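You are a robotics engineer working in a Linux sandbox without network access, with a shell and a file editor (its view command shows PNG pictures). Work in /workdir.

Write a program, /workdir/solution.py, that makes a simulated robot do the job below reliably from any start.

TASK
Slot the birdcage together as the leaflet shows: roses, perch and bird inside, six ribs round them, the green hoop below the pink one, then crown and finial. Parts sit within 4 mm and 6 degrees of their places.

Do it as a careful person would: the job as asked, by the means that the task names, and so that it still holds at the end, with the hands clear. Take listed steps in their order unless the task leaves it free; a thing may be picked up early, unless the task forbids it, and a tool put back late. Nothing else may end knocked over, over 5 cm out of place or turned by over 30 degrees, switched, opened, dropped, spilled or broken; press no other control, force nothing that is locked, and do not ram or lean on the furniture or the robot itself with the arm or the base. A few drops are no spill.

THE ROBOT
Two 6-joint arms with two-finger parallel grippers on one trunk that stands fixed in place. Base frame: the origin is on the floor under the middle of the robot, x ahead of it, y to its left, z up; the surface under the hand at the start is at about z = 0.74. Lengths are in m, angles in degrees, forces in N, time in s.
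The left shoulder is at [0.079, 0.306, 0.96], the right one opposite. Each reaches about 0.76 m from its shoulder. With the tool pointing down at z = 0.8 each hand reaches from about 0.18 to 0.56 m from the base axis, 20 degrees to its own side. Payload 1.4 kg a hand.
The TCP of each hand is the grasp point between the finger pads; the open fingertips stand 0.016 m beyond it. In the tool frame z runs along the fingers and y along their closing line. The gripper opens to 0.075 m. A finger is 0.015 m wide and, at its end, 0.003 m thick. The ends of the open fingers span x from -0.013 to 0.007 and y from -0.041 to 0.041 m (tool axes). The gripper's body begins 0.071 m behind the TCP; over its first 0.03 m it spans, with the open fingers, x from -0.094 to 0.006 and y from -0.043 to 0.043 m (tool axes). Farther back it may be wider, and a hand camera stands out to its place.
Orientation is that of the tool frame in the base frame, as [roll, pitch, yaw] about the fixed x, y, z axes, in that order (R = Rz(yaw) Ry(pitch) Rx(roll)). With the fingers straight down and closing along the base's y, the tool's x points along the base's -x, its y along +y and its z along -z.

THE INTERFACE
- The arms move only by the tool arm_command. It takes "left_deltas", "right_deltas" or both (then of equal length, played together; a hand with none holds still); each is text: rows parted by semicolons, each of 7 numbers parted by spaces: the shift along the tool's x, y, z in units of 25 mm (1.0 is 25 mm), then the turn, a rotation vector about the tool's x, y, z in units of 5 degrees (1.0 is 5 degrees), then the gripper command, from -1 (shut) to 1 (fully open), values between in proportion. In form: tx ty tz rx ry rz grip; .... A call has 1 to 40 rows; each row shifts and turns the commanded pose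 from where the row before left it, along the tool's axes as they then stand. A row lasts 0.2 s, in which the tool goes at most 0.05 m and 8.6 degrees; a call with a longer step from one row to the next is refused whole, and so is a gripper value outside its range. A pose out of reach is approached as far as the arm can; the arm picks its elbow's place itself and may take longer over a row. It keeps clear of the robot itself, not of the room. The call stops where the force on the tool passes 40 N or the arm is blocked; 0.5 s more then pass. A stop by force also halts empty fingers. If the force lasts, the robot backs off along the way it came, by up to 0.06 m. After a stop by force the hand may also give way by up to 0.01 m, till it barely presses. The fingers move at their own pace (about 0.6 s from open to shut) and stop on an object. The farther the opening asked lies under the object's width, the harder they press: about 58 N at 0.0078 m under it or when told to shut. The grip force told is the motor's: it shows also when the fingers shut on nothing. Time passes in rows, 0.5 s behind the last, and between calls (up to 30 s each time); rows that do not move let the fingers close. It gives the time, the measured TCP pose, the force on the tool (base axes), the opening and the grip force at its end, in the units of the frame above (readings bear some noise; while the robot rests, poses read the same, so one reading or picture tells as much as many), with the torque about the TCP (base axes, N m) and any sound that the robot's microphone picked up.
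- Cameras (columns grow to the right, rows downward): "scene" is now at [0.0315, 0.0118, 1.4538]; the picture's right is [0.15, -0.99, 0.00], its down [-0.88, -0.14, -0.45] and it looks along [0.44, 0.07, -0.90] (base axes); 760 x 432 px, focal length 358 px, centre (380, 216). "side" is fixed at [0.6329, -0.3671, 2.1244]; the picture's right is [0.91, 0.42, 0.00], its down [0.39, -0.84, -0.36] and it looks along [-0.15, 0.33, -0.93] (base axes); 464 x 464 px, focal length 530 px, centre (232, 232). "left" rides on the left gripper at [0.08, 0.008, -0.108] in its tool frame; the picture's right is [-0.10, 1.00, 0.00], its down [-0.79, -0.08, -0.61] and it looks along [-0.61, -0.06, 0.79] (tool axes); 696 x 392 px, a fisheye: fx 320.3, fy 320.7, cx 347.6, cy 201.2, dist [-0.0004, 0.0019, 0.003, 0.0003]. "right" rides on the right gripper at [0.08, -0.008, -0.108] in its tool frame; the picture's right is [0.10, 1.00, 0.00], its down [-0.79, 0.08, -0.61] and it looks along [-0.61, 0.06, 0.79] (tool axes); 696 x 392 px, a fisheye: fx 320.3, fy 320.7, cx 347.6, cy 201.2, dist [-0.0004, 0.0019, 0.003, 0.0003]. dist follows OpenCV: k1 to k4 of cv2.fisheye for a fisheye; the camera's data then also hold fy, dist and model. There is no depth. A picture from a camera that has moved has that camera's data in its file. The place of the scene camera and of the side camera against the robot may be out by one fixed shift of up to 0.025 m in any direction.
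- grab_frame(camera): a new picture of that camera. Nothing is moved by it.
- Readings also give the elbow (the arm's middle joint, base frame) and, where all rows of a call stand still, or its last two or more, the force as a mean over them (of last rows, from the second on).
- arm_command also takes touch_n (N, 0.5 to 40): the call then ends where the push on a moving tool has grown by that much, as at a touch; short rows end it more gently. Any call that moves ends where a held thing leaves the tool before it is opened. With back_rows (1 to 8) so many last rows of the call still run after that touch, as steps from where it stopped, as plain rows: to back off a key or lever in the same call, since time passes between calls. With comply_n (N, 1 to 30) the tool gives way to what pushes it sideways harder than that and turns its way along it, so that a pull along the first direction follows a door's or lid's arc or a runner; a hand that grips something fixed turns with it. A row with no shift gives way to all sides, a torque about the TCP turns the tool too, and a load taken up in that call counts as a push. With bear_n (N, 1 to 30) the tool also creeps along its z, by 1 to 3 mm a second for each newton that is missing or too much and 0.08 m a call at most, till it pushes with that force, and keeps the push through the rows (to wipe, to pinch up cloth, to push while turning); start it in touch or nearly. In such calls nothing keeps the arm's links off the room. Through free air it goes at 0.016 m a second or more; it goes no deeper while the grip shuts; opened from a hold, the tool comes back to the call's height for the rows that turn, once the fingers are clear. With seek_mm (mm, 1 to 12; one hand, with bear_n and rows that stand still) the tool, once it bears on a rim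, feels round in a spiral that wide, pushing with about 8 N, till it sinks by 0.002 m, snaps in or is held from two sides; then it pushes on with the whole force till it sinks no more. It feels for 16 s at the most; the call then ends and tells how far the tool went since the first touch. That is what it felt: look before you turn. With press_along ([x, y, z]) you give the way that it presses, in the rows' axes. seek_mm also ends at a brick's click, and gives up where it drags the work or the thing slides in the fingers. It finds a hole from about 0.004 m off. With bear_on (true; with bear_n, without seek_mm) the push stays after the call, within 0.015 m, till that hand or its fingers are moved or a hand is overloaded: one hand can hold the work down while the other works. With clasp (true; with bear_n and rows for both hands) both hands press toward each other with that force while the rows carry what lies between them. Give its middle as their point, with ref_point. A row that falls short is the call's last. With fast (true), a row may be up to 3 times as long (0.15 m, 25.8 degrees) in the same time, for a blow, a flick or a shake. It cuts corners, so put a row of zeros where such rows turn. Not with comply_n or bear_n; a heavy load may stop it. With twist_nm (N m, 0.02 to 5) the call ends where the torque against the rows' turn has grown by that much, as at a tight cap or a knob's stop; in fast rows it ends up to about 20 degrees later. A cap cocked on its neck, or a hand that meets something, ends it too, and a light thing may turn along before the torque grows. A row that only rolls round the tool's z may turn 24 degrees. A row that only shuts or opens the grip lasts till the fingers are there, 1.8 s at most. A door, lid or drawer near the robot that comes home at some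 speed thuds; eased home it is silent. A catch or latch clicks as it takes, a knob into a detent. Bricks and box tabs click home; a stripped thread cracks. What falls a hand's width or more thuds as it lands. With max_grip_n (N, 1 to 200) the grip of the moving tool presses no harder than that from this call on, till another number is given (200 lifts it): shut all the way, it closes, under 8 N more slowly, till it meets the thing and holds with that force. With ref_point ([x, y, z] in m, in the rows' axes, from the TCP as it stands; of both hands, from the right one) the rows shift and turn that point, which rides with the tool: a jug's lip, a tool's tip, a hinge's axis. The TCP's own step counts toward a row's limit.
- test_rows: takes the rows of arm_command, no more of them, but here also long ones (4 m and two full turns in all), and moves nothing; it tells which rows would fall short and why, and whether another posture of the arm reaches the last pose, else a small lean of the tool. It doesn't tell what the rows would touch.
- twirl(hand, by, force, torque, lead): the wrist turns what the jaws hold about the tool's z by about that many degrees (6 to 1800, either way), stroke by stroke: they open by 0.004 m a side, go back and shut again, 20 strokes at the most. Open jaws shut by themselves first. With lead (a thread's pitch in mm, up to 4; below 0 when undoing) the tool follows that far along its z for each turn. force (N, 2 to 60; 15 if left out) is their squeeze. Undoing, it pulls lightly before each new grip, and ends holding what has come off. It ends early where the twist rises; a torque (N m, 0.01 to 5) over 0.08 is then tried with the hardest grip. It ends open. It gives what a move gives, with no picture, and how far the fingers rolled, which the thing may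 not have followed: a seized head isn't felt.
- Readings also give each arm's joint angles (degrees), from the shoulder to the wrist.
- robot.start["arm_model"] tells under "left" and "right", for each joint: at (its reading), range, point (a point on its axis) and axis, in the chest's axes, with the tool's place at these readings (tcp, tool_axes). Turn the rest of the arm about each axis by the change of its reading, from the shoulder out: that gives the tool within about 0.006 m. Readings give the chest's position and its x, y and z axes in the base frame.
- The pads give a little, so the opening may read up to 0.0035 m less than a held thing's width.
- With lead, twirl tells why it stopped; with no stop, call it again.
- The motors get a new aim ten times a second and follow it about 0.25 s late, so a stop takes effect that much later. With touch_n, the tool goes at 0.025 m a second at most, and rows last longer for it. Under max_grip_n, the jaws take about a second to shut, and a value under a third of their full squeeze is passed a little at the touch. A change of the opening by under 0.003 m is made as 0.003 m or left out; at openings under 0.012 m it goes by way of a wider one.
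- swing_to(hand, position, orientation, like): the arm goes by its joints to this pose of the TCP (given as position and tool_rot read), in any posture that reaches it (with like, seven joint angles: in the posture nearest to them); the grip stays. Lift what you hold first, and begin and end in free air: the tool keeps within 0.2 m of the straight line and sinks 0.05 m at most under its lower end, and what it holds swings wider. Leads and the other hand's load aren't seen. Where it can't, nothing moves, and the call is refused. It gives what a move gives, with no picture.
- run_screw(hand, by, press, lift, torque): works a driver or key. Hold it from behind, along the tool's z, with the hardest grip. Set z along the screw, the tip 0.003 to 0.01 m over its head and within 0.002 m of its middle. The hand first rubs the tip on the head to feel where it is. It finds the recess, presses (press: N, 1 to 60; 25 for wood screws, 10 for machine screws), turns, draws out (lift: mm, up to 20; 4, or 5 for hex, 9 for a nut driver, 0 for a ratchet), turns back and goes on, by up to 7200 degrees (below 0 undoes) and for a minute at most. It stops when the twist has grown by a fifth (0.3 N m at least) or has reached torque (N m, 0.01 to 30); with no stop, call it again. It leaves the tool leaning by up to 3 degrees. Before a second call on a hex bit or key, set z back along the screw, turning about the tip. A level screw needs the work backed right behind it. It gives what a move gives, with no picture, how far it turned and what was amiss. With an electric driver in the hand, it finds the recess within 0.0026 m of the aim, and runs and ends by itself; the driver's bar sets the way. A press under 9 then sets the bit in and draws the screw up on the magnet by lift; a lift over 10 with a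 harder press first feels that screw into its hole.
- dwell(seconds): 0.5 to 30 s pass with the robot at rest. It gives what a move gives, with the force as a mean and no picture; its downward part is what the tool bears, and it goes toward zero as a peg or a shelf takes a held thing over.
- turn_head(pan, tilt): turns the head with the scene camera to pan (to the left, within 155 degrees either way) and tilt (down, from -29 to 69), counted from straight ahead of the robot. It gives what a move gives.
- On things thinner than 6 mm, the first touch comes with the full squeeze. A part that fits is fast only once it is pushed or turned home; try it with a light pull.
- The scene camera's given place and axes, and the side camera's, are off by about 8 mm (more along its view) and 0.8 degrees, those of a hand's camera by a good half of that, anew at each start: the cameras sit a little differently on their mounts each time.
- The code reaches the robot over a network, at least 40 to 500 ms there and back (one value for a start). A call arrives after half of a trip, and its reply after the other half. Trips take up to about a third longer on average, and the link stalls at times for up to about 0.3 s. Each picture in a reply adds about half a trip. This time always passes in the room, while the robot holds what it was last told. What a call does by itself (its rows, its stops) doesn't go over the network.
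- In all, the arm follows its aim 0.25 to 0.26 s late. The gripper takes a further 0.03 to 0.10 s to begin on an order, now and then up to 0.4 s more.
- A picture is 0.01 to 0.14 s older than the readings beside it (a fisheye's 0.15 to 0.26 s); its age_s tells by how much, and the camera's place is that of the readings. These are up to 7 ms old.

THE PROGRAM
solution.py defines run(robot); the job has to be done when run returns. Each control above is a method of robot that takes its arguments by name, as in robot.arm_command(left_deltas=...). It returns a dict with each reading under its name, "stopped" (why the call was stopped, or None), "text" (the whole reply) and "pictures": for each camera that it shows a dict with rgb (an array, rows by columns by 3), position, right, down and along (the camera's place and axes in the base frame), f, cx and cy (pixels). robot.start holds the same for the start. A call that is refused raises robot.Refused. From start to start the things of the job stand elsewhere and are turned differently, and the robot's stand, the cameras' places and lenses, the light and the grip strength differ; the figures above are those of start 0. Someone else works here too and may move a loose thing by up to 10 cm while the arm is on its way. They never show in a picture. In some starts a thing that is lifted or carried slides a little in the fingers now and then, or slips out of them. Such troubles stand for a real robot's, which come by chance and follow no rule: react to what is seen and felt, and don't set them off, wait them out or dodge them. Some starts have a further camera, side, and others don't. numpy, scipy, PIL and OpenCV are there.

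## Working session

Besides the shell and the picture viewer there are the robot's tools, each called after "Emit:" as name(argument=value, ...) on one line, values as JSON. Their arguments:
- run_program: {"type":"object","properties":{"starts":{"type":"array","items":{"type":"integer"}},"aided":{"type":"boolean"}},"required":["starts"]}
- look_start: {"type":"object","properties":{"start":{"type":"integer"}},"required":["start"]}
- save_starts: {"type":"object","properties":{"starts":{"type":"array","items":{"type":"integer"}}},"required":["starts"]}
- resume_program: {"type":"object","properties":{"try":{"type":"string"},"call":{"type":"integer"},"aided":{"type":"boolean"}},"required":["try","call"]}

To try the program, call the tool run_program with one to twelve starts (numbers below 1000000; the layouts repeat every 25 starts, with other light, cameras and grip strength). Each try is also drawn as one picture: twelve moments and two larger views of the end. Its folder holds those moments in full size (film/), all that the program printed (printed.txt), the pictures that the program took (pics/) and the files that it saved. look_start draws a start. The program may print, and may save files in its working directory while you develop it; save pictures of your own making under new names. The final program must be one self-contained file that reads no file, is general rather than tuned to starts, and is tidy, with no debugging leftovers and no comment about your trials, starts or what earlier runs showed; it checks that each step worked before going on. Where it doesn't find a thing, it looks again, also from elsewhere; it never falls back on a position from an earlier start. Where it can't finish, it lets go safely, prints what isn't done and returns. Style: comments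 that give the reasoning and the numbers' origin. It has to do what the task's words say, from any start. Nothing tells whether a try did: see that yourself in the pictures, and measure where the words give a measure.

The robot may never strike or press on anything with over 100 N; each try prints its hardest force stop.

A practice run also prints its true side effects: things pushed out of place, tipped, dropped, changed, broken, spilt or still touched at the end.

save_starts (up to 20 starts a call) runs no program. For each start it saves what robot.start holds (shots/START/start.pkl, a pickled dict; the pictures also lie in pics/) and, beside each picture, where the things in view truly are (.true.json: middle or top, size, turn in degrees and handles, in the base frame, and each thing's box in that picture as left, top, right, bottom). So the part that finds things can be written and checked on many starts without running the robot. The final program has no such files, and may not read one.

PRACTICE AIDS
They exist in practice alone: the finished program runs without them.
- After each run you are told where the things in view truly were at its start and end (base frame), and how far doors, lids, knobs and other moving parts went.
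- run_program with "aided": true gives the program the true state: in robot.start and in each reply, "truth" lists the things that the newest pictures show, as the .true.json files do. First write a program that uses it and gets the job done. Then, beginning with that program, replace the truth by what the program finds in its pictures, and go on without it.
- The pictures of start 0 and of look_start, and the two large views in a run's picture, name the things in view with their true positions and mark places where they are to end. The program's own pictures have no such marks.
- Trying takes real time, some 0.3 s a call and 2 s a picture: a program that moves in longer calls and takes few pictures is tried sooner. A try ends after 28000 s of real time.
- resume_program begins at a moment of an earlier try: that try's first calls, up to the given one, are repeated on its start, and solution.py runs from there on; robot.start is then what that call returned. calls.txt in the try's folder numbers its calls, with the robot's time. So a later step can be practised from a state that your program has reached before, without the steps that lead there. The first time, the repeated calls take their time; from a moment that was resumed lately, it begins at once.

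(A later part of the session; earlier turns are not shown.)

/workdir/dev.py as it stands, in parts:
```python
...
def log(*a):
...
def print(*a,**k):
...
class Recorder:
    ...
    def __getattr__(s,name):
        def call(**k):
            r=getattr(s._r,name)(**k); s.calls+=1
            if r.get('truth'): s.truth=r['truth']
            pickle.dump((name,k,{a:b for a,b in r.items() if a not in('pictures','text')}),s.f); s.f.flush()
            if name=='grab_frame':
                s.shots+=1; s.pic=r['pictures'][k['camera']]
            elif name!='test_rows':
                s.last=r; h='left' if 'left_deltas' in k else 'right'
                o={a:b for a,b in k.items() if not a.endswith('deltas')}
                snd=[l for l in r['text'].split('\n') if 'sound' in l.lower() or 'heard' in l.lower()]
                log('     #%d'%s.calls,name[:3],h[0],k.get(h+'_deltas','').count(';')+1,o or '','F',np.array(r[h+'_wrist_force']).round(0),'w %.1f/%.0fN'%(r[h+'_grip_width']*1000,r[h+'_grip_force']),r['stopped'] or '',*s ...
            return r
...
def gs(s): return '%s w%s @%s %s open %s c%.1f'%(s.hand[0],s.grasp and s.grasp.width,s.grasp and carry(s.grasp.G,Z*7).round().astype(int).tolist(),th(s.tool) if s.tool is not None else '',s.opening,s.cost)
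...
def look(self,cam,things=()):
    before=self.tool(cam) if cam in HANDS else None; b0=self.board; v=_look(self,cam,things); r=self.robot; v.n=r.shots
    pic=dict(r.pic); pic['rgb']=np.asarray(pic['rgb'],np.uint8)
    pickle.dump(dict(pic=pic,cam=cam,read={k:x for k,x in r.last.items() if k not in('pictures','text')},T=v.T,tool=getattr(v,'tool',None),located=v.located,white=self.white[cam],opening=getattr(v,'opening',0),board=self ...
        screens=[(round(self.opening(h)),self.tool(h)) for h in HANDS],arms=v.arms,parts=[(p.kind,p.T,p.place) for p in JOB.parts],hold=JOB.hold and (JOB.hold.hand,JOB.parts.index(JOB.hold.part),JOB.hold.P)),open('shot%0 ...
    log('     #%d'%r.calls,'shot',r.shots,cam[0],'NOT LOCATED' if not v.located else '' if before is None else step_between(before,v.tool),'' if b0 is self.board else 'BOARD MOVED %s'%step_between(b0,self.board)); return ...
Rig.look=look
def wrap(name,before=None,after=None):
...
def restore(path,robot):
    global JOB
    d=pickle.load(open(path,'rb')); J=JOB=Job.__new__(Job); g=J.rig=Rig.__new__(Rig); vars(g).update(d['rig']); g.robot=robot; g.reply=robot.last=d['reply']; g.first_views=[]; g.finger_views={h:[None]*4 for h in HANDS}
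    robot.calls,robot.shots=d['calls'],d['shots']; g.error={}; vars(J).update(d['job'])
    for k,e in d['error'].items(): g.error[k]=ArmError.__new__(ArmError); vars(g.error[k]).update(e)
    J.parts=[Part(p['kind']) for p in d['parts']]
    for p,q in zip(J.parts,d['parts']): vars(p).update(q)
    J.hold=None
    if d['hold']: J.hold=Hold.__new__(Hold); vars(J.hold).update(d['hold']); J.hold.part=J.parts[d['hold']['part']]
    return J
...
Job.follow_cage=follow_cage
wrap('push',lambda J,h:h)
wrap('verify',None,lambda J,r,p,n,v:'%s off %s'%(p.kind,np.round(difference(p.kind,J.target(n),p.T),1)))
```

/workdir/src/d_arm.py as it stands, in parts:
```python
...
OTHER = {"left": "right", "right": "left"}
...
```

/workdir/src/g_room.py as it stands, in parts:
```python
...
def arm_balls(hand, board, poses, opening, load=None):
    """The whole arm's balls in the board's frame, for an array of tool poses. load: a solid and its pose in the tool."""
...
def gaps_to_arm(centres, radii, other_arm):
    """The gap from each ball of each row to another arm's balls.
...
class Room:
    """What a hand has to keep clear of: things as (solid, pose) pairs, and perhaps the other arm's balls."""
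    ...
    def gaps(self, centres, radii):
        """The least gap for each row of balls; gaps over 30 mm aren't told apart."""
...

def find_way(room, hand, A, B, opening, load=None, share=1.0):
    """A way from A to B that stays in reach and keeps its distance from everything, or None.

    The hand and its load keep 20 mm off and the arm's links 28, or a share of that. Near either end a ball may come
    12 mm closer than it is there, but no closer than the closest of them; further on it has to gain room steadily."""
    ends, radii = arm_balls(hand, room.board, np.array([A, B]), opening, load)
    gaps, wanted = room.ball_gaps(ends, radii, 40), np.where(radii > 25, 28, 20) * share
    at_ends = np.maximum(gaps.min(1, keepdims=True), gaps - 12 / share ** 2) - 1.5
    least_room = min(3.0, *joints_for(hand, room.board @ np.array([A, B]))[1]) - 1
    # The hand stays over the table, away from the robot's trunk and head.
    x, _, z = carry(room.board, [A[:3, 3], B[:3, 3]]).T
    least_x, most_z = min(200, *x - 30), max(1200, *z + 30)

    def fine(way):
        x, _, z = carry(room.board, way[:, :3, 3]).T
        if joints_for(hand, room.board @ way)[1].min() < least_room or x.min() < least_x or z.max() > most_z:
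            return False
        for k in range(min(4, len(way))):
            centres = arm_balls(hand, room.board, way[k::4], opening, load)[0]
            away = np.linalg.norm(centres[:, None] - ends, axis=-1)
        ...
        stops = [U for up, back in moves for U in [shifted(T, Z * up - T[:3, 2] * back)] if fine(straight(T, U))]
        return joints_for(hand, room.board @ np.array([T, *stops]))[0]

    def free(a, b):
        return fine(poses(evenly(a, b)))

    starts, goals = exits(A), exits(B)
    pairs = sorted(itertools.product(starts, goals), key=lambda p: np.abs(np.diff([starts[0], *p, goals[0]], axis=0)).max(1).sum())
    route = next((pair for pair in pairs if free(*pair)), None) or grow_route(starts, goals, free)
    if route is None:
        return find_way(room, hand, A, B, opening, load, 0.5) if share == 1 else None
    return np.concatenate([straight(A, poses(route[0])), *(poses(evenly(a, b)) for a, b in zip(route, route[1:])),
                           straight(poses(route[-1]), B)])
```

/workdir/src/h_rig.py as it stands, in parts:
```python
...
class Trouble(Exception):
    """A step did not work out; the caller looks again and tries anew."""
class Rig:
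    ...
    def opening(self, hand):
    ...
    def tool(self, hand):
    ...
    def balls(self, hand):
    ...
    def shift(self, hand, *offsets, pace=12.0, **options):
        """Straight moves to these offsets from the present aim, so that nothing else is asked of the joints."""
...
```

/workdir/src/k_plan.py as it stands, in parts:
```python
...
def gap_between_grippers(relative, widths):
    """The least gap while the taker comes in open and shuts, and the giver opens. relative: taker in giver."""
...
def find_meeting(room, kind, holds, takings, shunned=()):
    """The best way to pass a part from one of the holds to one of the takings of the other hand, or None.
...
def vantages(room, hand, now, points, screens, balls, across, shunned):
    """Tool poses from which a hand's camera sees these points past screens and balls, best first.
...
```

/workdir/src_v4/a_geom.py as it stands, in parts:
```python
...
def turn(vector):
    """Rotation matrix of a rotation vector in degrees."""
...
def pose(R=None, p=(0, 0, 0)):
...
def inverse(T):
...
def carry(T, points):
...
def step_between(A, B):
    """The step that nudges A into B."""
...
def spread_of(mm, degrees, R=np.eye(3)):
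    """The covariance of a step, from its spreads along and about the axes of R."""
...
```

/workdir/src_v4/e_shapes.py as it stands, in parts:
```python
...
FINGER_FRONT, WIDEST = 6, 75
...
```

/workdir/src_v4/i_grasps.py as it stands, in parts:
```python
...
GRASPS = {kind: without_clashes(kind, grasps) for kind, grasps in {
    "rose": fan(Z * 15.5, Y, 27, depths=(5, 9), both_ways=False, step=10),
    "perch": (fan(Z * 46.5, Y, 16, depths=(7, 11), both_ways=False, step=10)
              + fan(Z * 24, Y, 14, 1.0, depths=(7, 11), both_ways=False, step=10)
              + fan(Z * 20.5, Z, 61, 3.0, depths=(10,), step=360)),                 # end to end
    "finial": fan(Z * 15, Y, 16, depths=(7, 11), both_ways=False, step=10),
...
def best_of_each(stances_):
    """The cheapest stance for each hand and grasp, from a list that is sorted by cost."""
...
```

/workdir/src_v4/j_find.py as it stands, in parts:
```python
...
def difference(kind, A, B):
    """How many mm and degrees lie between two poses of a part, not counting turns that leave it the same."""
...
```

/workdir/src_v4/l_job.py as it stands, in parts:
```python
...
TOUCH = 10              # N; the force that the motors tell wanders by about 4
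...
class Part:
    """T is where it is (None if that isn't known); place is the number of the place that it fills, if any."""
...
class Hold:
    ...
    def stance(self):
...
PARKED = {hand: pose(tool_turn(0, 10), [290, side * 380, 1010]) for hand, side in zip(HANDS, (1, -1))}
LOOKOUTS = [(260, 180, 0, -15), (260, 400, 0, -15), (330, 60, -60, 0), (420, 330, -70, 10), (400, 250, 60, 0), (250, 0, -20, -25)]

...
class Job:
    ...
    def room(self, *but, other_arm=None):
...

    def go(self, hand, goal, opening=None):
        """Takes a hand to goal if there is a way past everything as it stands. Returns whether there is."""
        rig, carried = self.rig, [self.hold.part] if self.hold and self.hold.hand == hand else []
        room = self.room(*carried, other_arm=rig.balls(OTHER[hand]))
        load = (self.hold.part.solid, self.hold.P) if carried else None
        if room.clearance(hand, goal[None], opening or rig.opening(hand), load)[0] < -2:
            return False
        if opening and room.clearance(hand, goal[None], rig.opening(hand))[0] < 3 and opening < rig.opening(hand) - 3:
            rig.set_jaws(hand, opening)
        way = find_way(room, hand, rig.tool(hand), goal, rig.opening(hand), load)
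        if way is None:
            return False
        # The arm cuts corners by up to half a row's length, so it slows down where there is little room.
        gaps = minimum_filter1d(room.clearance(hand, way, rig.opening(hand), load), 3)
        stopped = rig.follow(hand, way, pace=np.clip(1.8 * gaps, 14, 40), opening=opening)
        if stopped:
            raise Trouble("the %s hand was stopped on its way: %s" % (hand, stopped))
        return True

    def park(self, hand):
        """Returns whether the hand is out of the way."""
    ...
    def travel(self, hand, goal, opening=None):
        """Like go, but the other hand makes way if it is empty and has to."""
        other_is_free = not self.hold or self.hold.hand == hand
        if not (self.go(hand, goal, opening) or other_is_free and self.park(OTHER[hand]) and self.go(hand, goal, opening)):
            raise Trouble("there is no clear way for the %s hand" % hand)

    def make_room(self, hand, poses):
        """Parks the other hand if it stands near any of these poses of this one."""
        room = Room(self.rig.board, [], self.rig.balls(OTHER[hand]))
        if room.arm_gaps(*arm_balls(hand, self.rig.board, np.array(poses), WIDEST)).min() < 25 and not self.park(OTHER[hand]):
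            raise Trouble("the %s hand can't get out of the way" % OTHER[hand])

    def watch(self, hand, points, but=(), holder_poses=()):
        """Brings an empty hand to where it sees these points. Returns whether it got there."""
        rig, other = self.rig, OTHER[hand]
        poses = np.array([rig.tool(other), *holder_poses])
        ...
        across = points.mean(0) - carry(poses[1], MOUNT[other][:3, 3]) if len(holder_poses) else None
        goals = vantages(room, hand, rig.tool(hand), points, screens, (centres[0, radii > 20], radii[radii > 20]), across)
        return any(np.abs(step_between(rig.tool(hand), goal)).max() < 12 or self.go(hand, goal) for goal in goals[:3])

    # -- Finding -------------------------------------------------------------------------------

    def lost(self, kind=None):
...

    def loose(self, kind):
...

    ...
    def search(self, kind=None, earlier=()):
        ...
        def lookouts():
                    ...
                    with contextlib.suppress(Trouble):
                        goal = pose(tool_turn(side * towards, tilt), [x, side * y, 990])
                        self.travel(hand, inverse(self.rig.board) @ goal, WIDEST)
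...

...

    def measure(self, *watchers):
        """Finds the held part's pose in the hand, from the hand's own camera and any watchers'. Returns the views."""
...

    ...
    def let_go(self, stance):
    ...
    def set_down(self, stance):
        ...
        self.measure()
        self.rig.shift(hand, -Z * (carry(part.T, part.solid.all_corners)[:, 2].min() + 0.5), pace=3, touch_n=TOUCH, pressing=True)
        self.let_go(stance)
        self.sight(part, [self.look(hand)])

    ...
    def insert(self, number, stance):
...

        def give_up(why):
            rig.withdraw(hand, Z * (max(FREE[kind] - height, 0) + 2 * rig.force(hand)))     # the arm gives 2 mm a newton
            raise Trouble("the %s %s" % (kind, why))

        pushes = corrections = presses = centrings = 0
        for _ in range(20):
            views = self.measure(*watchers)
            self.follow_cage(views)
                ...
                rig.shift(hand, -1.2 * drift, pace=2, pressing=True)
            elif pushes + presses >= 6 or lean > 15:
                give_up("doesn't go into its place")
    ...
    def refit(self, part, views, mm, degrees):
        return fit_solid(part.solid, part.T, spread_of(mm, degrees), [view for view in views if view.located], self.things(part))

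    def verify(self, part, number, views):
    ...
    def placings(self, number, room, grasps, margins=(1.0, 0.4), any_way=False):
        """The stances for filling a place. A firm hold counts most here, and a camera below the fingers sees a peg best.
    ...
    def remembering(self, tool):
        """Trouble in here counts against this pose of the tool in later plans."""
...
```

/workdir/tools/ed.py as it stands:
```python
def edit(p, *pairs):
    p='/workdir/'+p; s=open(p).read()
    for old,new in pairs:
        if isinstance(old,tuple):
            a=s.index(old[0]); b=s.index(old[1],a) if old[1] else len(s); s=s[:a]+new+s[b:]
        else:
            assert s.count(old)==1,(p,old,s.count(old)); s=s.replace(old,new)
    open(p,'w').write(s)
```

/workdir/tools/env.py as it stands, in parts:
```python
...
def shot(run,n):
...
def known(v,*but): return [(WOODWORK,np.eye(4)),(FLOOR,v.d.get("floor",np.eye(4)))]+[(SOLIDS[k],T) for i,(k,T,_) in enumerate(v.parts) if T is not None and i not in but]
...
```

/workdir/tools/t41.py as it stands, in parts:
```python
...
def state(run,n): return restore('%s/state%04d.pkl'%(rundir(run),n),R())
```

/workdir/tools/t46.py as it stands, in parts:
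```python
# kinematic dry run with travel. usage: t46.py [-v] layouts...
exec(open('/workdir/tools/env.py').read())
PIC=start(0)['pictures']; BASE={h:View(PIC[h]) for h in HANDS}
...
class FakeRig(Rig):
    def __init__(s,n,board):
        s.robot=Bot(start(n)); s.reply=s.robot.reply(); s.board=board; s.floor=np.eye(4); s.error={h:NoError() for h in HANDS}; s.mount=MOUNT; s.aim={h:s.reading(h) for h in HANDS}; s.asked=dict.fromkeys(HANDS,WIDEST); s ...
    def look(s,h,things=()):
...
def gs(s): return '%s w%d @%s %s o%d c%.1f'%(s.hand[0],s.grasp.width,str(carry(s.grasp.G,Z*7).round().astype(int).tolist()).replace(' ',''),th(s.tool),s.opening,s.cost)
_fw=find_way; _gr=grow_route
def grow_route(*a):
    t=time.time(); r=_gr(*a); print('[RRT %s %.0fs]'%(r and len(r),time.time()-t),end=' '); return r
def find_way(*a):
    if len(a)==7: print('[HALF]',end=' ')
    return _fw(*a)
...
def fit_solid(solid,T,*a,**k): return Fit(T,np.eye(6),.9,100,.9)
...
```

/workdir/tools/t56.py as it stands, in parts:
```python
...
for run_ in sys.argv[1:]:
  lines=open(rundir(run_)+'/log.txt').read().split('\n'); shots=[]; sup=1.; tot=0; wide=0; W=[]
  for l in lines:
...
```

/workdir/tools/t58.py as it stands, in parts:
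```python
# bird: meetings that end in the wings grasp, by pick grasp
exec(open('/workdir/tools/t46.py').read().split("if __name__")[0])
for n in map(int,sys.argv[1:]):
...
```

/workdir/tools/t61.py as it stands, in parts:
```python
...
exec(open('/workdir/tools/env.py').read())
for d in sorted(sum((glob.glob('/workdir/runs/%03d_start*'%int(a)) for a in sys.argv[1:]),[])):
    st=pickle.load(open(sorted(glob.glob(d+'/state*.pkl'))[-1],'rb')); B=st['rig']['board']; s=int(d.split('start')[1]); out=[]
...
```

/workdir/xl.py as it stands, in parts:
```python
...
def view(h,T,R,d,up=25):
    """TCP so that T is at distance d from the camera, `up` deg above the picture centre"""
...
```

```bash
cd /workdir && export OMP_NUM_THREADS=1 OPENBLAS_NUM_THREADS=1; cat > /tmp/e2.py <<'E'
exec(open('/workdir/tools/ed.py').read())
edit('src/g_room.py',
("def find_way(room, hand, A, B, opening, load=None, share=1.0):","def find_way(room, hand, A, B, opening, load, roundabout, share=1.0):"),
('''keeps its distance from everything, or None.
''','''keeps its distance from everything, or None. Without
    roundabout only plain ways are tried: up or back, across, and down.
'''),
("max(1200, *z + 30)","max(1150, *z + 30)"),
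('''    route = next((pair for pair in pairs if free(*pair)), None) or grow_route(starts, goals, free)
    if route is None:
        return find_way(room, hand, A, B, opening, load, 0.5) if share == 1 else None
''','''    route = next((pair for pair in pairs if free(*pair)), None) or roundabout and grow_route(starts, goals, free)
    if not route:
        return find_way(room, hand, A, B, opening, load, True, 0.5) if roundabout and share == 1 else None
'''))
edit('src/l_job.py',
("LOOKOUTS = [(260, 180, 0, -15), (260, 400, 0, -15), (330, 60, -60, 0), (420, 330, -70, 10), (400, 250, 60, 0), (250, 0, -20, -25)]",
 "LOOKOUTS = [(260, 180, 0, -12), (260, 400, 0, -12), (330, 60, -60, 0), (420, 330, -70, 10), (400, 250, 60, 0), (260, 20, 0, -8)]"),
("[x, side * y, 990]","[x, side * y, 965]"),
("    def go(self, hand, goal, opening=None):","    def go(self, hand, goal, opening=None, roundabout=True):"),
("way = find_way(room, hand, rig.tool(hand), goal, rig.opening(hand), load)","way = find_way(room, hand, rig.tool(hand), goal, rig.opening(hand), load, roundabout)"),
(('''        """Like go, but the other hand makes way''','''    def make_room'''),
'''        """Like go, but rather than be gone round, the other hand makes way if it is empty."""
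        if not self.go(hand, goal, opening, roundabout=False):
            if not self.hold or self.hold.hand == hand:
                self.park(OTHER[hand])
            if not self.go(hand, goal, opening):
                raise Trouble("there is no clear way for the %s hand" % hand)

'''),
(('''        room = Room(self.rig.board, [], self.rig.balls''','''            raise Trouble("the %s hand can't get out'''),
'''        gaps = gaps_to_arm(*arm_balls(hand, self.rig.board, np.array(poses), WIDEST), self.rig.balls(OTHER[hand]))
        if gaps.min() < 25 and not self.park(OTHER[hand]):
'''),
(('''        goals = vantages(room''','''    # -- Finding'''),
'''        balls = centres[0, radii > 20], radii[radii > 20]
        goals = vantages(room, hand, rig.tool(hand), points, screens, balls, across, self.failed)[:3]
        for goal, roundabout in [*((goal, False) for goal in goals), *((goal, True) for goal in goals)]:
            with self.remembering(goal):
                if np.abs(step_between(rig.tool(hand), goal)).max() < 12 or self.go(hand, goal, None, roundabout):
                    return True
        return False

'''),
('''        self.rig.shift(hand, -Z * (carry(part.T, part.solid.all_corners)[:, 2].min() + 0.5), pace=3, touch_n=TOUCH, pressing=True)
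        self.let_go(stance)
''','''        self.rig.shift(hand, -Z * (self.underside() + 0.5), pace=3, touch_n=TOUCH, pressing=True)
        if self.underside() > 10:
            raise Trouble("the %s doesn't come down onto the mat" % part.kind)
        self.let_go(stance)
'''),
('''    def measure(self, *watchers):''','''    def underside(self):
        return carry(self.rig.tool(self.hold.hand) @ self.hold.P, self.hold.part.solid.all_corners)[:, 2].min()

    def measure(self, *watchers):'''),
('''        def give_up(why):
''','''        def give_up(why):
            self.failed += [rig.tool(watcher) for watcher in watchers]      # it may be in the way, or see badly from there
            if rig.blocked:
                self.park(OTHER[hand])
'''),
('''        pushes = corrections = presses = centrings = 0
''','''        pushes = corrections = presses = centrings = 0
        rig.blocked = False
'''),
('''            elif pushes + presses >= 6 or lean > 15:''','''            elif rig.blocked:
                give_up("is out of reach as it is held")
            elif pushes + presses >= 6 or lean > 15:'''),
('''        return fit_solid(part.solid, part.T, spread_of(mm, degrees), [view for view in views if view.located], self.things(part))
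''','''        views, known = [view for view in views if view.located], self.things(part)
        fit = fit_solid(part.solid, part.T, spread_of(mm, degrees), views, known)
        if "hoop" in part.kind:
            # Its ring fits however it is turned; only with the tabs in the right place do these find their edges too.
            turned = [fit_solid(part.solid, fit.T @ pose(turn(Z * yaw)), spread_of(0.5, [0.5, 0.5, 5]), views, known, tries=300)
                      for yaw in range(12, 180, 12)]
            best = max(turned, key=lambda f: f.support * f.count)
            if best.support * best.count > 1.05 * fit.support * fit.count:
                return best
        return fit
'''))
edit('dev.py',
("b0=self.board; v=_look","b0=self.anchor; v=_look"),
("'' if b0 is self.board else 'BOARD MOVED %s'%step_between(b0,self.board)","'' if b0 is self.anchor else 'BOARD MOVED %s'%step_between(b0,self.anchor)"),
("r['stopped'] or '',*snd)","r['stopped'] or '',*snd,*['SHORT %s'%v for x,v in r.items() if 'reach' in x],*['LEANT '+x for x in r if 'leant' in x])"),
("vars(g).update(d['rig']); g.robot=robot","vars(g).update({'anchor':d['rig']['board'],'blocked':False,**d['rig']}); g.robot=robot"),
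("wrap('push'","""_gr=grow_route
def grow_route(*a):
    r=_gr(*a); log('   RRT',r and len(r),r and '%.0f deg'%np.abs(np.diff(r,axis=0)).max(1).sum()); return r
wrap('push'"""))
edit('tools/t46.py',("s.board=board; s.floor","s.board=s.anchor=board; s.blocked=False; s.floor"),("if len(a)==7: print","if len(a)==8: print"),
("print('[RRT %s %.0fs]'%(r and len(r),time.time()-t)","print('[RRT %s %s %.0fs]'%(r and len(r),r and round(np.abs(np.diff(r,axis=0)).max(1).sum()),time.time()-t)"))
E
python /tmp/e2.py && cat > tools/t62.py <<'E'
# hoop yaw check on recorded views
exec(open('/workdir/tools/env.py').read())
class J:
    def __init__(s,v): s.v=v
    def things(s,p): return known(s.v,p.i)
for d in sorted(sum((glob.glob('/workdir/runs/%03d_start*'%int(a)) for a in sys.argv[1:]),[])):
    run=str(int(d.split('/')[-1][:3]))+'s'+d.split('start')[1]; shots=[]
    for line in open(d+'/log.txt'):
        w=line.split()
        if 'shot' in w: shots.append(int(w[w.index('shot')+1]))
        if '=refit' in w and 'hoop' in w:
            vs=[shot(run,n) for n in shots[-2:]]; kind=w[2]+' hoop'; i=[k for k,_,_ in vs[-1].parts].index(kind); p=Part(kind); p.i=i; p.T=vs[-1].parts[i][1]
            t=time.time(); f=Job.refit(J(vs[-1]),p,vs,1.5,2); kn=known(vs[-1],i)
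            g=fit_solid(p.solid,p.T,spread_of(1.5,2),vs,kn)
            o=[fit_solid(p.solid,g.T@pose(turn(Z*a)),spread_of(.5,[.5,.5,5]),vs,kn,tries=300) for a in (36,60,96,132)]
            print(run,shots[-2:],kind[0],'%.0f'%(g.support*g.count),[round(x.support*x.count) for x in o],'-> turned %.1f'%difference(kind,p.T,f.T)[1],'%.1fs'%(time.time()-t))
E
python tools/t62.py 17
```

```text
17s27 [162, 163] g 271 [223, 223, 218, 216] -> turned 1.0 7.7s
17s27 [178, 179] p 352 [289, 300, 292, 303] -> turned 1.1 7.6s
17s27 [206, 207] g 262 [237, 227, 231, 226] -> turned 0.5 7.2s
17s27 [206, 207] p 352 [309, 307, 310, 306] -> turned 0.1 8.7s
17s31 [240, 241] g 285 [250, 248, 249, 250] -> turned 0.6 7.0s
17s31 [247, 248] g 339 [365, 351, 339, 342] -> turned 35.7 8.8s
17s31 [254, 255] g 329 [360, 349, 335, 342] -> turned 35.8 8.5s
17s31 [270, 271] p 392 [336, 334, 336, 344] -> turned 0.4 8.8s
17s33 [152, 153] g 277 [224, 229, 229, 231] -> turned 0.3 8.5s
17s33 [166, 167] p 379 [311, 312, 312, 321] -> turned 0.6 9.5s
17s33 [197, 198] g 320 [285, 271, 284, 277] -> turned 0.2 9.5s
17s33 [197, 198] p 394 [317, 315, 327, 324] -> turned 0.4 11.7s
17s41 [157, 158] g 278 [217, 237, 230, 230] -> turned 1.1 7.6s
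17s41 [173, 174] p 338 [281, 288, 280, 291] -> turned 1.6 9.1s
17s41 [190, 191] g 341 [276, 269, 272, 270] -> turned 0.3 10.2s
17s41 [190, 191] p 418 [341, 342, 347, 347] -> turned 0.2 8.7s
17s41 [204, 205] g 322 [272, 262, 261, 265] -> turned 0.2 8.5s
17s41 [204, 205] p 451 [377, 363, 381, 380] -> turned 0.3 9.7s
17s47 [171, 172] g 280 [226, 222, 230, 221] -> turned 1.2 8.0s
17s47 [187, 188] p 360 [300, 300, 296, 305] -> turned 0.7 11.0s
17s47 [215, 216] g 197 [167, 167, 164, 170] -> turned 0.7 7.2s
17s47 [215, 216] p 406 [348, 342, 334, 332] -> turned 0.8 9.0s
17s49 [158, 159] g 270 [233, 230, 233, 231] -> turned 0.7 7.3s
17s49 [174, 175] p 349 [293, 294, 289, 301] -> turned 0.6 9.7s
17s49 [204, 205] g 285 [239, 241, 239, 240] -> turned 0.6 7.5s
17s49 [204, 205] p 385 [337, 331, 321, 323] -> turned 1.4 11.4s
17s53 [195, 196] g 278 [229, 231, 238, 231] -> turned 0.8 9.3s
17s53 [211, 212] p 330 [275, 271, 274, 275] -> turned 1.3 8.1s
17s53 [237, 238] g 329 [274, 280, 278, 283] -> turned 0.3 11.2s
17s53 [237, 238] p 402 [338, 344, 343, 343] -> turned 0.6 10.5s
```

```bash
cd /workdir && export OMP_NUM_THREADS=1 OPENBLAS_NUM_THREADS=1; cat > /tmp/e3.py <<'E'
exec(open('/workdir/tools/ed.py').read())
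edit('src/l_job.py',
('''        if "hoop" in part.kind:
''','''        if "hoop" in part.kind and fit.support < 0.85:
'''),
('''views, known, tries=300)
                      for yaw''','''views, known, rounds=3, tries=100)
                      for yaw'''),
('''            if rig.blocked:
                self.park(OTHER[hand])
''','''            if rig.blocked:
                with contextlib.suppress(Trouble):
                    self.park(OTHER[hand])
'''))
E
python /tmp/e3.py; python tools/t62.py 17 | grep -E "s31|s47"; grep -nE "FILL [5-9]|FILL 10|PRINT|insert|hand_over|put_down|set_down|pick |state" runs/017_start27/log.txt | sed -n 22,75p | cut -c1-150; cat tools/t41.py
```

```text
17s31 [240, 241] g 285 [250, 248, 249, 250] -> turned 0.6 3.3s
17s31 [247, 248] g 339 [365, 351, 339, 342] -> turned 35.8 10.5s
17s31 [254, 255] g 329 [360, 349, 335, 342] -> turned 35.7 11.7s
17s31 [270, 271] p 392 [336, 334, 336, 344] -> turned 0.4 3.3s
17s47 [171, 172] g 280 [226, 222, 230, 221] -> turned 1.2 3.9s
17s47 [187, 188] p 360 [300, 300, 296, 305] -> turned 0.7 3.9s
17s47 [215, 216] g 197 [167, 167, 164, 170] -> turned 0.7 4.8s
17s47 [215, 216] p 406 [348, 342, 334, 332] -> turned 0.8 4.1s
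198:  920   insert l w23 @[5, -2, 21] 38/-16/r-4 open 41 c1.6
226: 1039   audit  [state 145] t=297
238: 1060 FILL 5 rib t=305
239: 1060   fetch  [state 149] t=305
240: 1061   pick rib at [-14.  374.8  20. ] tilt 0.0 yaw -179.7: l w12.5 @[2, -10, 60] 60/-90/r9 open 30.5 c5.1
250: 1119   pass_on  [state 156] t=327
251: 1119   hand_over giver 55/-98/r0 [-82.  -1. 124.] taker r w4 @[-8, 0, 120] 40/2/r4 open 22 c2.7 c6.8
268: 1256   pass_on  [state 170] t=368
269: 1256   insert r w4 @[-9, 0, 120] 45/30/r-7 open 22 c1.7
295: 1383 FILL 6 rib t=394
296: 1383   fetch  [state 188] t=394
297: 1384   pick rib at [-13.8 328.6  20.2] tilt 0.2 yaw -179.5: l w12.5 @[2, -10, 60] 60/-89/r9 open 30.5 c2.8
307: 1436   pass_on  [state 195] t=414
308: 1437   put_down 
309: 1438   set_down l wNone @None 30/-60/r-5 open 29.4 c-0.3
319: 1541   fetch  [state 202] t=446
320: 1542   pick rib at [129.1  82.7   2.7] tilt 89.2 yaw 28.7 axis 119: l w18 @[5, -10, 24] 29/-56/r-5 open 36.0 c3.7
329: 1566 PRINT Trying again, as the fingers shut to 0 mm on the rib
330: 1566   audit  [state 209] t=456
343: 1608   fetch  [state 213] t=473
344: 1610   pick rib at [128.   84.6   4. ] tilt 89.6 yaw 28.6 axis 119: l w12.5 @[2, -9, 60] 15/-50/r-3 open 30.5 c4.7
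349: 1663   fetch  [state 216] t=493
350: 1664   pick rib at [139.6  88.9   3.7] tilt 88.6 yaw 33.3 axis 123: l w12.5 @[2, -9, 60] 15/-32/r-2 open 30.5 c4.8
360: 1705   pass_on  [state 223] t=503
361: 1706   hand_over giver 55/-98/r0 [-27.   0. 234.] taker r w4 @[-6, 0, 115] 59/-2/r6 open 22 c2.6 c6.7
378: 1885   pass_on  [state 237] t=555
379: 1887   hand_over giver 75/82/r-10 [-89. 239. 124.] taker l w4 @[-2, 0, 52] 32/-99/r5 open 22 c0.0 c2.9
394: 2009   pass_on  [state 249] t=587
395: 2009   hand_over giver 55/-58/r0 [-34. 240. 234.] taker r w4 @[-8, 0, 115] 90/31/r-6 open 22 c2.7 c9.1
411: 2117   pass_on  [state 262] t=616
412: 2117   insert r w4 @[-8, 0, 114] 16/-30/r-3 open 22 c1.9
444: 2298 FILL 7 rib t=656
445: 2298   fetch  [state 285] t=656
446: 2299   pick rib at [-13.8 144.8  20. ] tilt 0.4 yaw -179.9: r w4 @[1, 0, 70] 45/0/r-7 open 22.0 c1.1
456: 2367   pass_on  [state 292] t=680
457: 2367   insert r w4 @[0, 0, 69] 45/90/r-7 open 22 c1.1
482: 2506 FILL 8 rib t=713
483: 2506   fetch  [state 309] t=713
484: 2506   pick rib at [-14.  190.6  20.2] tilt 0.3 yaw -179.5: r w4 @[1, 0, 70] 45/0/r-7 open 22.0 c1.1
495: 2580   pass_on  [state 317] t=736
496: 2580   insert r w4 @[0, 0, 70] 45/30/r-7 open 22 c1.1
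521: 2756 FILL 9 rib t=762
522: 2756   fetch  [state 334] t=762
523: 2757   pick rib at [-13.9 236.7  20.1] tilt 0.3 yaw -179.4: l w4 @[1, 0, 70] 45/1/r-7 open 22.0 c1.1
532: 2802   pass_on  [state 340] t=774
533: 2802   insert l w4 @[0, 0, 68] 45/-30/r-7 open 22 c1.1
561: 3015 FILL 10 rib t=809
562: 3015   fetch  [state 360] t=809
563: 3016   pick rib at [-13.9 282.8  20.2] tilt 0.2 yaw -179.4: l w4 @[1, 0, 70] 45/1/r-7 open 22.0 c0.9
572: 3052   pass_on  [state 366] t=821
573: 3052   insert l w4 @[1, 0, 69] 45/-91/r-7 open 22 c1.1
600: 3156   fetch  [state 384] t=846
601: 3157   pick green hoop at [  10.6 -187.1    8.9] tilt 0.6 yaw -0.1: r w14 @[-96, 0, 8] 36/-1/r-6 open 32 c3.0
610: 3189   pass_on  [state 390] t=857
exec(open('/workdir/tools/env.py').read())
import io,contextlib
os.chdir('/tmp')
_d=open('/workdir/dev.py').read(); exec(_d[_d.index('def restore'):_d.index('_init=Job')])
class R: Refused=KeyError
def state(run,n): return restore('%s/state%04d.pkl'%(rundir(run),n),R())
```

```bash
cd /workdir && for s in 27 31 33 41 46 47 49 53; do echo "== $s"; awk '/FILL 5/{p=1} /FILL 7/{print; p=0} p' runs/017_start$s/log.txt | grep -E "FILL|PRINT|insert|hand_over|put_down|pick " | sed -E 's/^ *[0-9]+ +//; s/ tilt [0-9.]+ yaw [-0-9.]+//; s/open [0-9.]+ //' | cut -c1-125 | head -12; done
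```

```text
== 27
FILL 5 rib t=305
pick rib at [-14.  374.8  20. ]: l w12.5 @[2, -10, 60] 60/-90/r9 c5.1
hand_over giver 55/-98/r0 [-82.  -1. 124.] taker r w4 @[-8, 0, 120] 40/2/r4 c2.7 c6.8
insert r w4 @[-9, 0, 120] 45/30/r-7 c1.7
FILL 6 rib t=394
pick rib at [-13.8 328.6  20.2]: l w12.5 @[2, -10, 60] 60/-89/r9 c2.8
put_down 
pick rib at [129.1  82.7   2.7] axis 119: l w18 @[5, -10, 24] 29/-56/r-5 c3.7
PRINT Trying again, as the fingers shut to 0 mm on the rib
pick rib at [128.   84.6   4. ] axis 119: l w12.5 @[2, -9, 60] 15/-50/r-3 c4.7
pick rib at [139.6  88.9   3.7] axis 123: l w12.5 @[2, -9, 60] 15/-32/r-2 c4.8
hand_over giver 55/-98/r0 [-27.   0. 234.] taker r w4 @[-6, 0, 115] 59/-2/r6 c2.6 c6.7
== 31
FILL 5 rib t=316
pick rib at [-14.2 375.2  20.1]: l w4 @[1, 0, 45] 60/0/r-9 c1.6
hand_over giver 75/-58/r-8 [-38. -55. 124.] taker r w4 @[-35, 0, 144] 33/55/r-3 c7.7 c10.9
insert r w4 @[-34, 0, 144] 30/30/r-5 c1.0
PRINT Trying again, as the rib meets something over its place
insert r w4 @[-36, 0, 154] 29/29/r-5 c3.0
FILL 6 rib t=411
pick rib at [-13.9 329.3  20.2]: l w4 @[-32, 0, 151] 15/1/r-3 c3.0
hand_over giver 75/-78/r0 [-93. -57. 124.] taker r w14 @[1, -9, 73] 4/27/r0 c6.7 c11.2
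hand_over giver 75/-78/r0 [-148.  -58.  174.] taker r w14 @[1, -1, 73] 22/146/r2 c4.7 c11.0
insert r w14 @[1, -3, 72] 74/60/r-10 c1.7
FILL 7 rib t=521
== 33
FILL 5 rib t=339
pick rib at [-14.1 374.9  20. ]: l w4 @[3, 0, 74] 75/1/r-10 c3.2
hand_over giver 75/-80/r-10 [-90.  72. 124.] taker r w4 @[-8, 0, 120] 45/99/r-7 c2.7 c6.4
insert r w4 @[-8, 0, 120] 44/30/r-7 c1.6
FILL 6 rib t=406
pick rib at [-13.9 328.6  20.2]: l w4 @[3, 0, 74] 75/0/r-10 c3.2
hand_over giver 75/-80/r-8 [-91. -88. 124.] taker r w4 @[-8, 0, 121] 42/54/r-5 c3.2 c8.7
insert r w4 @[-6, 0, 121] 30/-29/r-5 c2.1
FILL 7 rib t=492
== 41
FILL 5 rib t=360
pick rib at [-13.8 375.1  20.1]: l w12.5 @[2, 2, 59] 30/-90/r5 c1.9
hand_over giver 55/-100/r0 [ -30. -126.  124.] taker r w4 @[-31, 0, 145] 22/58/r-3 c10.8 c13.8
insert r w4 @[-32, 0, 145] 75/30/r-10 c4.1
FILL 6 rib t=452
pick rib at [-13.7 329.1  20.2]: l w12.5 @[2, -10, 60] 60/-90/r9 c3.8
hand_over giver 75/-80/r0 [-85. -45. 174.] taker r w4 @[-8, 0, 121] 53/-12/r8 c3.0 c9.4
insert r w4 @[-8, 0, 121] 31/-30/r-5 c2.1
FILL 7 rib t=563
== 46
FILL 5 rib t=391
pick rib at [-14.1 375.   20.1]: l w4 @[1, 0, 45] 60/0/r-9 c1.9
hand_over giver 75/-60/r-8 [-36. -67. 124.] taker r w4 @[-35, 0, 144] 34/54/r-3 c7.7 c10.9
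insert r w4 @[-35, 0, 143] 30/30/r-5 c1.0
FILL 6 rib t=467
pick rib at [-13.6 329.1  20.1]: l w4 @[-32, 0, 151] 15/0/r-3 c3.0
hand_over giver 75/-80/r0 [-91. -67. 124.] taker r w14 @[1, -9, 73] 4/21/r0 c6.7 c11.2
PRINT Trying again, as the fingers shut to 0 mm on the rib
hand_over giver 75/-80/r0 [ -91. -147.  124.] taker r w14 @[1, -9, 73] 4/22/r0 c6.7 c11.3
PRINT Trying again, as the right hand can't get out of the way
hand_over giver 75/-80/r0 [-146. -146.  174.] taker r w14 @[1, -9, 73] 4/21/r0 c6.7 c12.1
PRINT Trying again, as the right hand can't get out of the way
== 47
FILL 5 rib t=359
pick rib at [-14.2 374.8  20. ]: l w12.5 @[2, -10, 60] 60/-90/r9 c2.5
hand_over giver 55/-101/r0 [-89. -27. 124.] taker r w4 @[-8, 0, 120] 39/-2/r4 c2.7 c6.8
insert r w4 @[-10, 0, 121] 46/30/r-7 c1.7
FILL 6 rib t=435
pick rib at [-14.2 328.7  20.3]: l w14 @[1, -9, 77] 75/-90/r10 c3.2
hand_over giver 55/-101/r0 [-34.  52. 234.] taker r w4 @[-8, 0, 121] 58/-4/r6 c2.8 c6.8
insert r w4 @[-7, 0, 120] 30/-30/r-5 c1.7
FILL 7 rib t=514
== 49
FILL 5 rib t=307
pick rib at [-13.7 374.9  20.1]: l w4 @[3, 0, 74] 75/0/r-10 c2.0
hand_over giver 75/-80/r-10 [-135.   82.  124.] taker r w4 @[-8, 0, 120] 45/99/r-7 c2.7 c6.4
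insert r w4 @[-9, 0, 122] 45/30/r-7 c1.7
FILL 6 rib t=383
pick rib at [-14.1 328.2  20.1]: l w4 @[-32, 0, 150] 30/1/r-5 c2.8
hand_over giver 75/-80/r0 [-190.    3.  124.] taker r w14 @[1, -9, 73] 8/25/r0 c6.7 c11.9
insert r w14 @[1, -11, 74] 74/60/r-10 c2.9
FILL 7 rib t=460
== 53
FILL 5 rib t=485
pick rib at [-13.6 374.7  20.1]: l w4 @[3, 0, 74] 75/0/r-10 c2.0
hand_over giver 75/-80/r-10 [-135.   82.  124.] taker r w4 @[-8, 0, 120] 46/99/r-7 c2.7 c6.5
insert r w4 @[-7, 0, 121] 45/30/r-7 c1.7
FILL 6 rib t=551
pick rib at [-13.9 328.7  20. ]: l w4 @[-32, 0, 150] 30/1/r-5 c2.8
hand_over giver 75/-80/r0 [-190.    3.  124.] taker r w14 @[1, -9, 73] 9/23/r0 c6.7 c12.1
hand_over giver 75/-80/r0 [-190.    3.  124.] taker r w14 @[1, -9, 73] 7/23/r0 c6.7 c11.6
insert r w14 @[1, -12, 73] 75/58/r-10 c2.9
FILL 7 rib t=642
```

```bash
cd /workdir && export OMP_NUM_THREADS=1 OPENBLAS_NUM_THREADS=1; cat > /tmp/a.py <<'E'
exec(open('/workdir/tools/t41.py').read())
for run,n,num in (('17s27',156,5),('17s27',195,6)):
    J=state(run,n); hold=J.hold; held=hold.stance(); room=J.room(hold.part); print(gs(held),inverse(hold.P).round(2)[:3])
    pl=J.placings(num,room,GRASPS['rib']); B=best_of_each(pl); print(len(pl),len(B))
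    for s in list(B.values())[:40]:
        rel=inverse(held.grasp.G)@s.grasp.G
        if s.hand!=hold.hand and rel[2,2]<.6: print('  ',gs(s),'zz %.2f'%rel[2,2],'gap %.1f'%gap_between_grippers(rel,(held.grasp.width,s.grasp.width)))
    m=find_meeting(room,'rib',[held],pl,J.failed); print(m and (m.cost,gs(m.taker)))
E
python /tmp/a.py
```

```text
l w12.5 @[2, -8, 61]  open None c0.0 [[ -0.03   1.    -0.01   1.96]
 [  0.51   0.03   0.86 -13.78]
 [  0.86   0.02  -0.51  64.13]]
39 39
   r w4 @[-5, 0, 95] 15/30/r-3 open 22.0 c1.6 zz 0.49 gap -4.8
   r w4 @[-6, 0, 115] 30/30/r-5 open 22.0 c1.7 zz 0.43 gap -0.4
   r w4 @[-4, 0, 102] 15/30/r-3 open 22.0 c1.9 zz 0.49 gap -5.8
   r w4 @[-8, 0, 121] 30/30/r-5 open 22.0 c2.1 zz 0.43 gap 2.4
   r w4 @[-8, 0, 115] 15/30/r-3 open 22.0 c2.3 zz 0.49 gap -3.4
   r w4 @[-5, 0, 115] 45/30/r-7 open 22.0 c2.3 zz 0.35 gap 5.1
   r w4 @[-8, 0, 120] 45/30/r-7 open 22.0 c2.7 zz 0.35 gap 9.2
   r w4 @[-7, 0, 122] 15/30/r-3 open 22.0 c2.7 zz 0.49 gap -0.9
   r w4 @[1, 0, 96] 75/30/r-10 open 22.0 c4.1 zz 0.12 gap 15.4
   r w4 @[-4, 0, 115] 60/30/r-9 open 22.0 c4.2 zz 0.24 gap 14.7
   r w4 @[-5, 0, 99] 75/30/r-10 open 22.0 c4.3 zz 0.12 gap 19.5
   r w4 @[-8, 0, 120] 60/30/r-9 open 22.0 c4.6 zz 0.24 gap 17.4
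   r w4 @[-2, 0, 116] 75/30/r-10 open 22.0 c4.8 zz 0.12 gap 22.8
   r w4 @[-8, 0, 119] 75/30/r-10 open 22.0 c5.2 zz 0.12 gap 25.3
   r w4 @[-35, 0, 144] 30/30/r-5 open 22.0 c7.7 zz 0.43 gap 19.7
   r w4 @[-34, 0, 144] 45/30/r-7 open 22.0 c8.3 zz 0.35 gap 26.0
   r w4 @[-36, 0, 144] 15/30/r-3 open 22.0 c8.3 zz 0.49 gap 15.7
   r w4 @[-36, 0, 150] 30/30/r-5 open 22.0 c8.7 zz 0.43 gap 22.3
   r w4 @[-36, 0, 149] 45/30/r-7 open 22.0 c9.3 zz 0.35 gap 28.5
   r w4 @[-36, 0, 151] 15/30/r-3 open 22.0 c9.4 zz 0.49 gap 18.1
   r w4 @[-32, 0, 144] 60/30/r-9 open 22.0 c10.3 zz 0.24 gap 32.9
   r w4 @[-31, 0, 145] 75/30/r-10 open 22.0 c10.9 zz 0.12 gap 40.1
   r w4 @[-36, 0, 149] 60/30/r-9 open 22.0 c11.4 zz 0.24 gap 36.2
   r w4 @[-36, 0, 148] 75/30/r-10 open 22.0 c11.9 zz 0.12 gap 43.3
(np.float64(6.763902148608179), 'r w4 @[-8, 0, 120] 40/2/r4 open 22 c2.7')
l w12.5 @[2, -10, 57]  open None c0.0 [[ -0.01   1.    -0.01   2.05]
 [  0.51   0.02   0.86 -15.83]
 [  0.86   0.    -0.51  60.56]]
16 16
   r w4 @[-5, 0, 95] 15/-30/r-3 open 22.0 c1.9 zz 0.48 gap -3.0
   r w4 @[-4, 0, 102] 15/-30/r-3 open 22.0 c2.2 zz 0.48 gap -3.3
   r w4 @[-6, 0, 115] 30/-30/r-5 open 22.0 c2.5 zz 0.43 gap 3.3
   r w4 @[-8, 0, 115] 15/-30/r-3 open 22.0 c2.6 zz 0.48 gap -0.2
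   r w4 @[-8, 0, 121] 30/-30/r-5 open 22.0 c2.8 zz 0.43 gap 6.4
   r w4 @[-7, 0, 122] 15/-30/r-3 open 22.0 c3.1 zz 0.48 gap 2.8
   r w4 @[-2, 0, 71] 0/-30/r0 open 22.0 c3.9 zz 0.51 gap -2.6
   r w4 @[-6, 0, 96] 0/-30/r0 open 22.0 c5.0 zz 0.51 gap -2.0
   r w4 @[-1, 0, 77] 0/-30/r0 open 22.0 c5.2 zz 0.51 gap 2.4
   r w4 @[-36, 0, 151] 15/-30/r-3 open 14.0 c13.2 zz 0.48 gap 21.5
None
```

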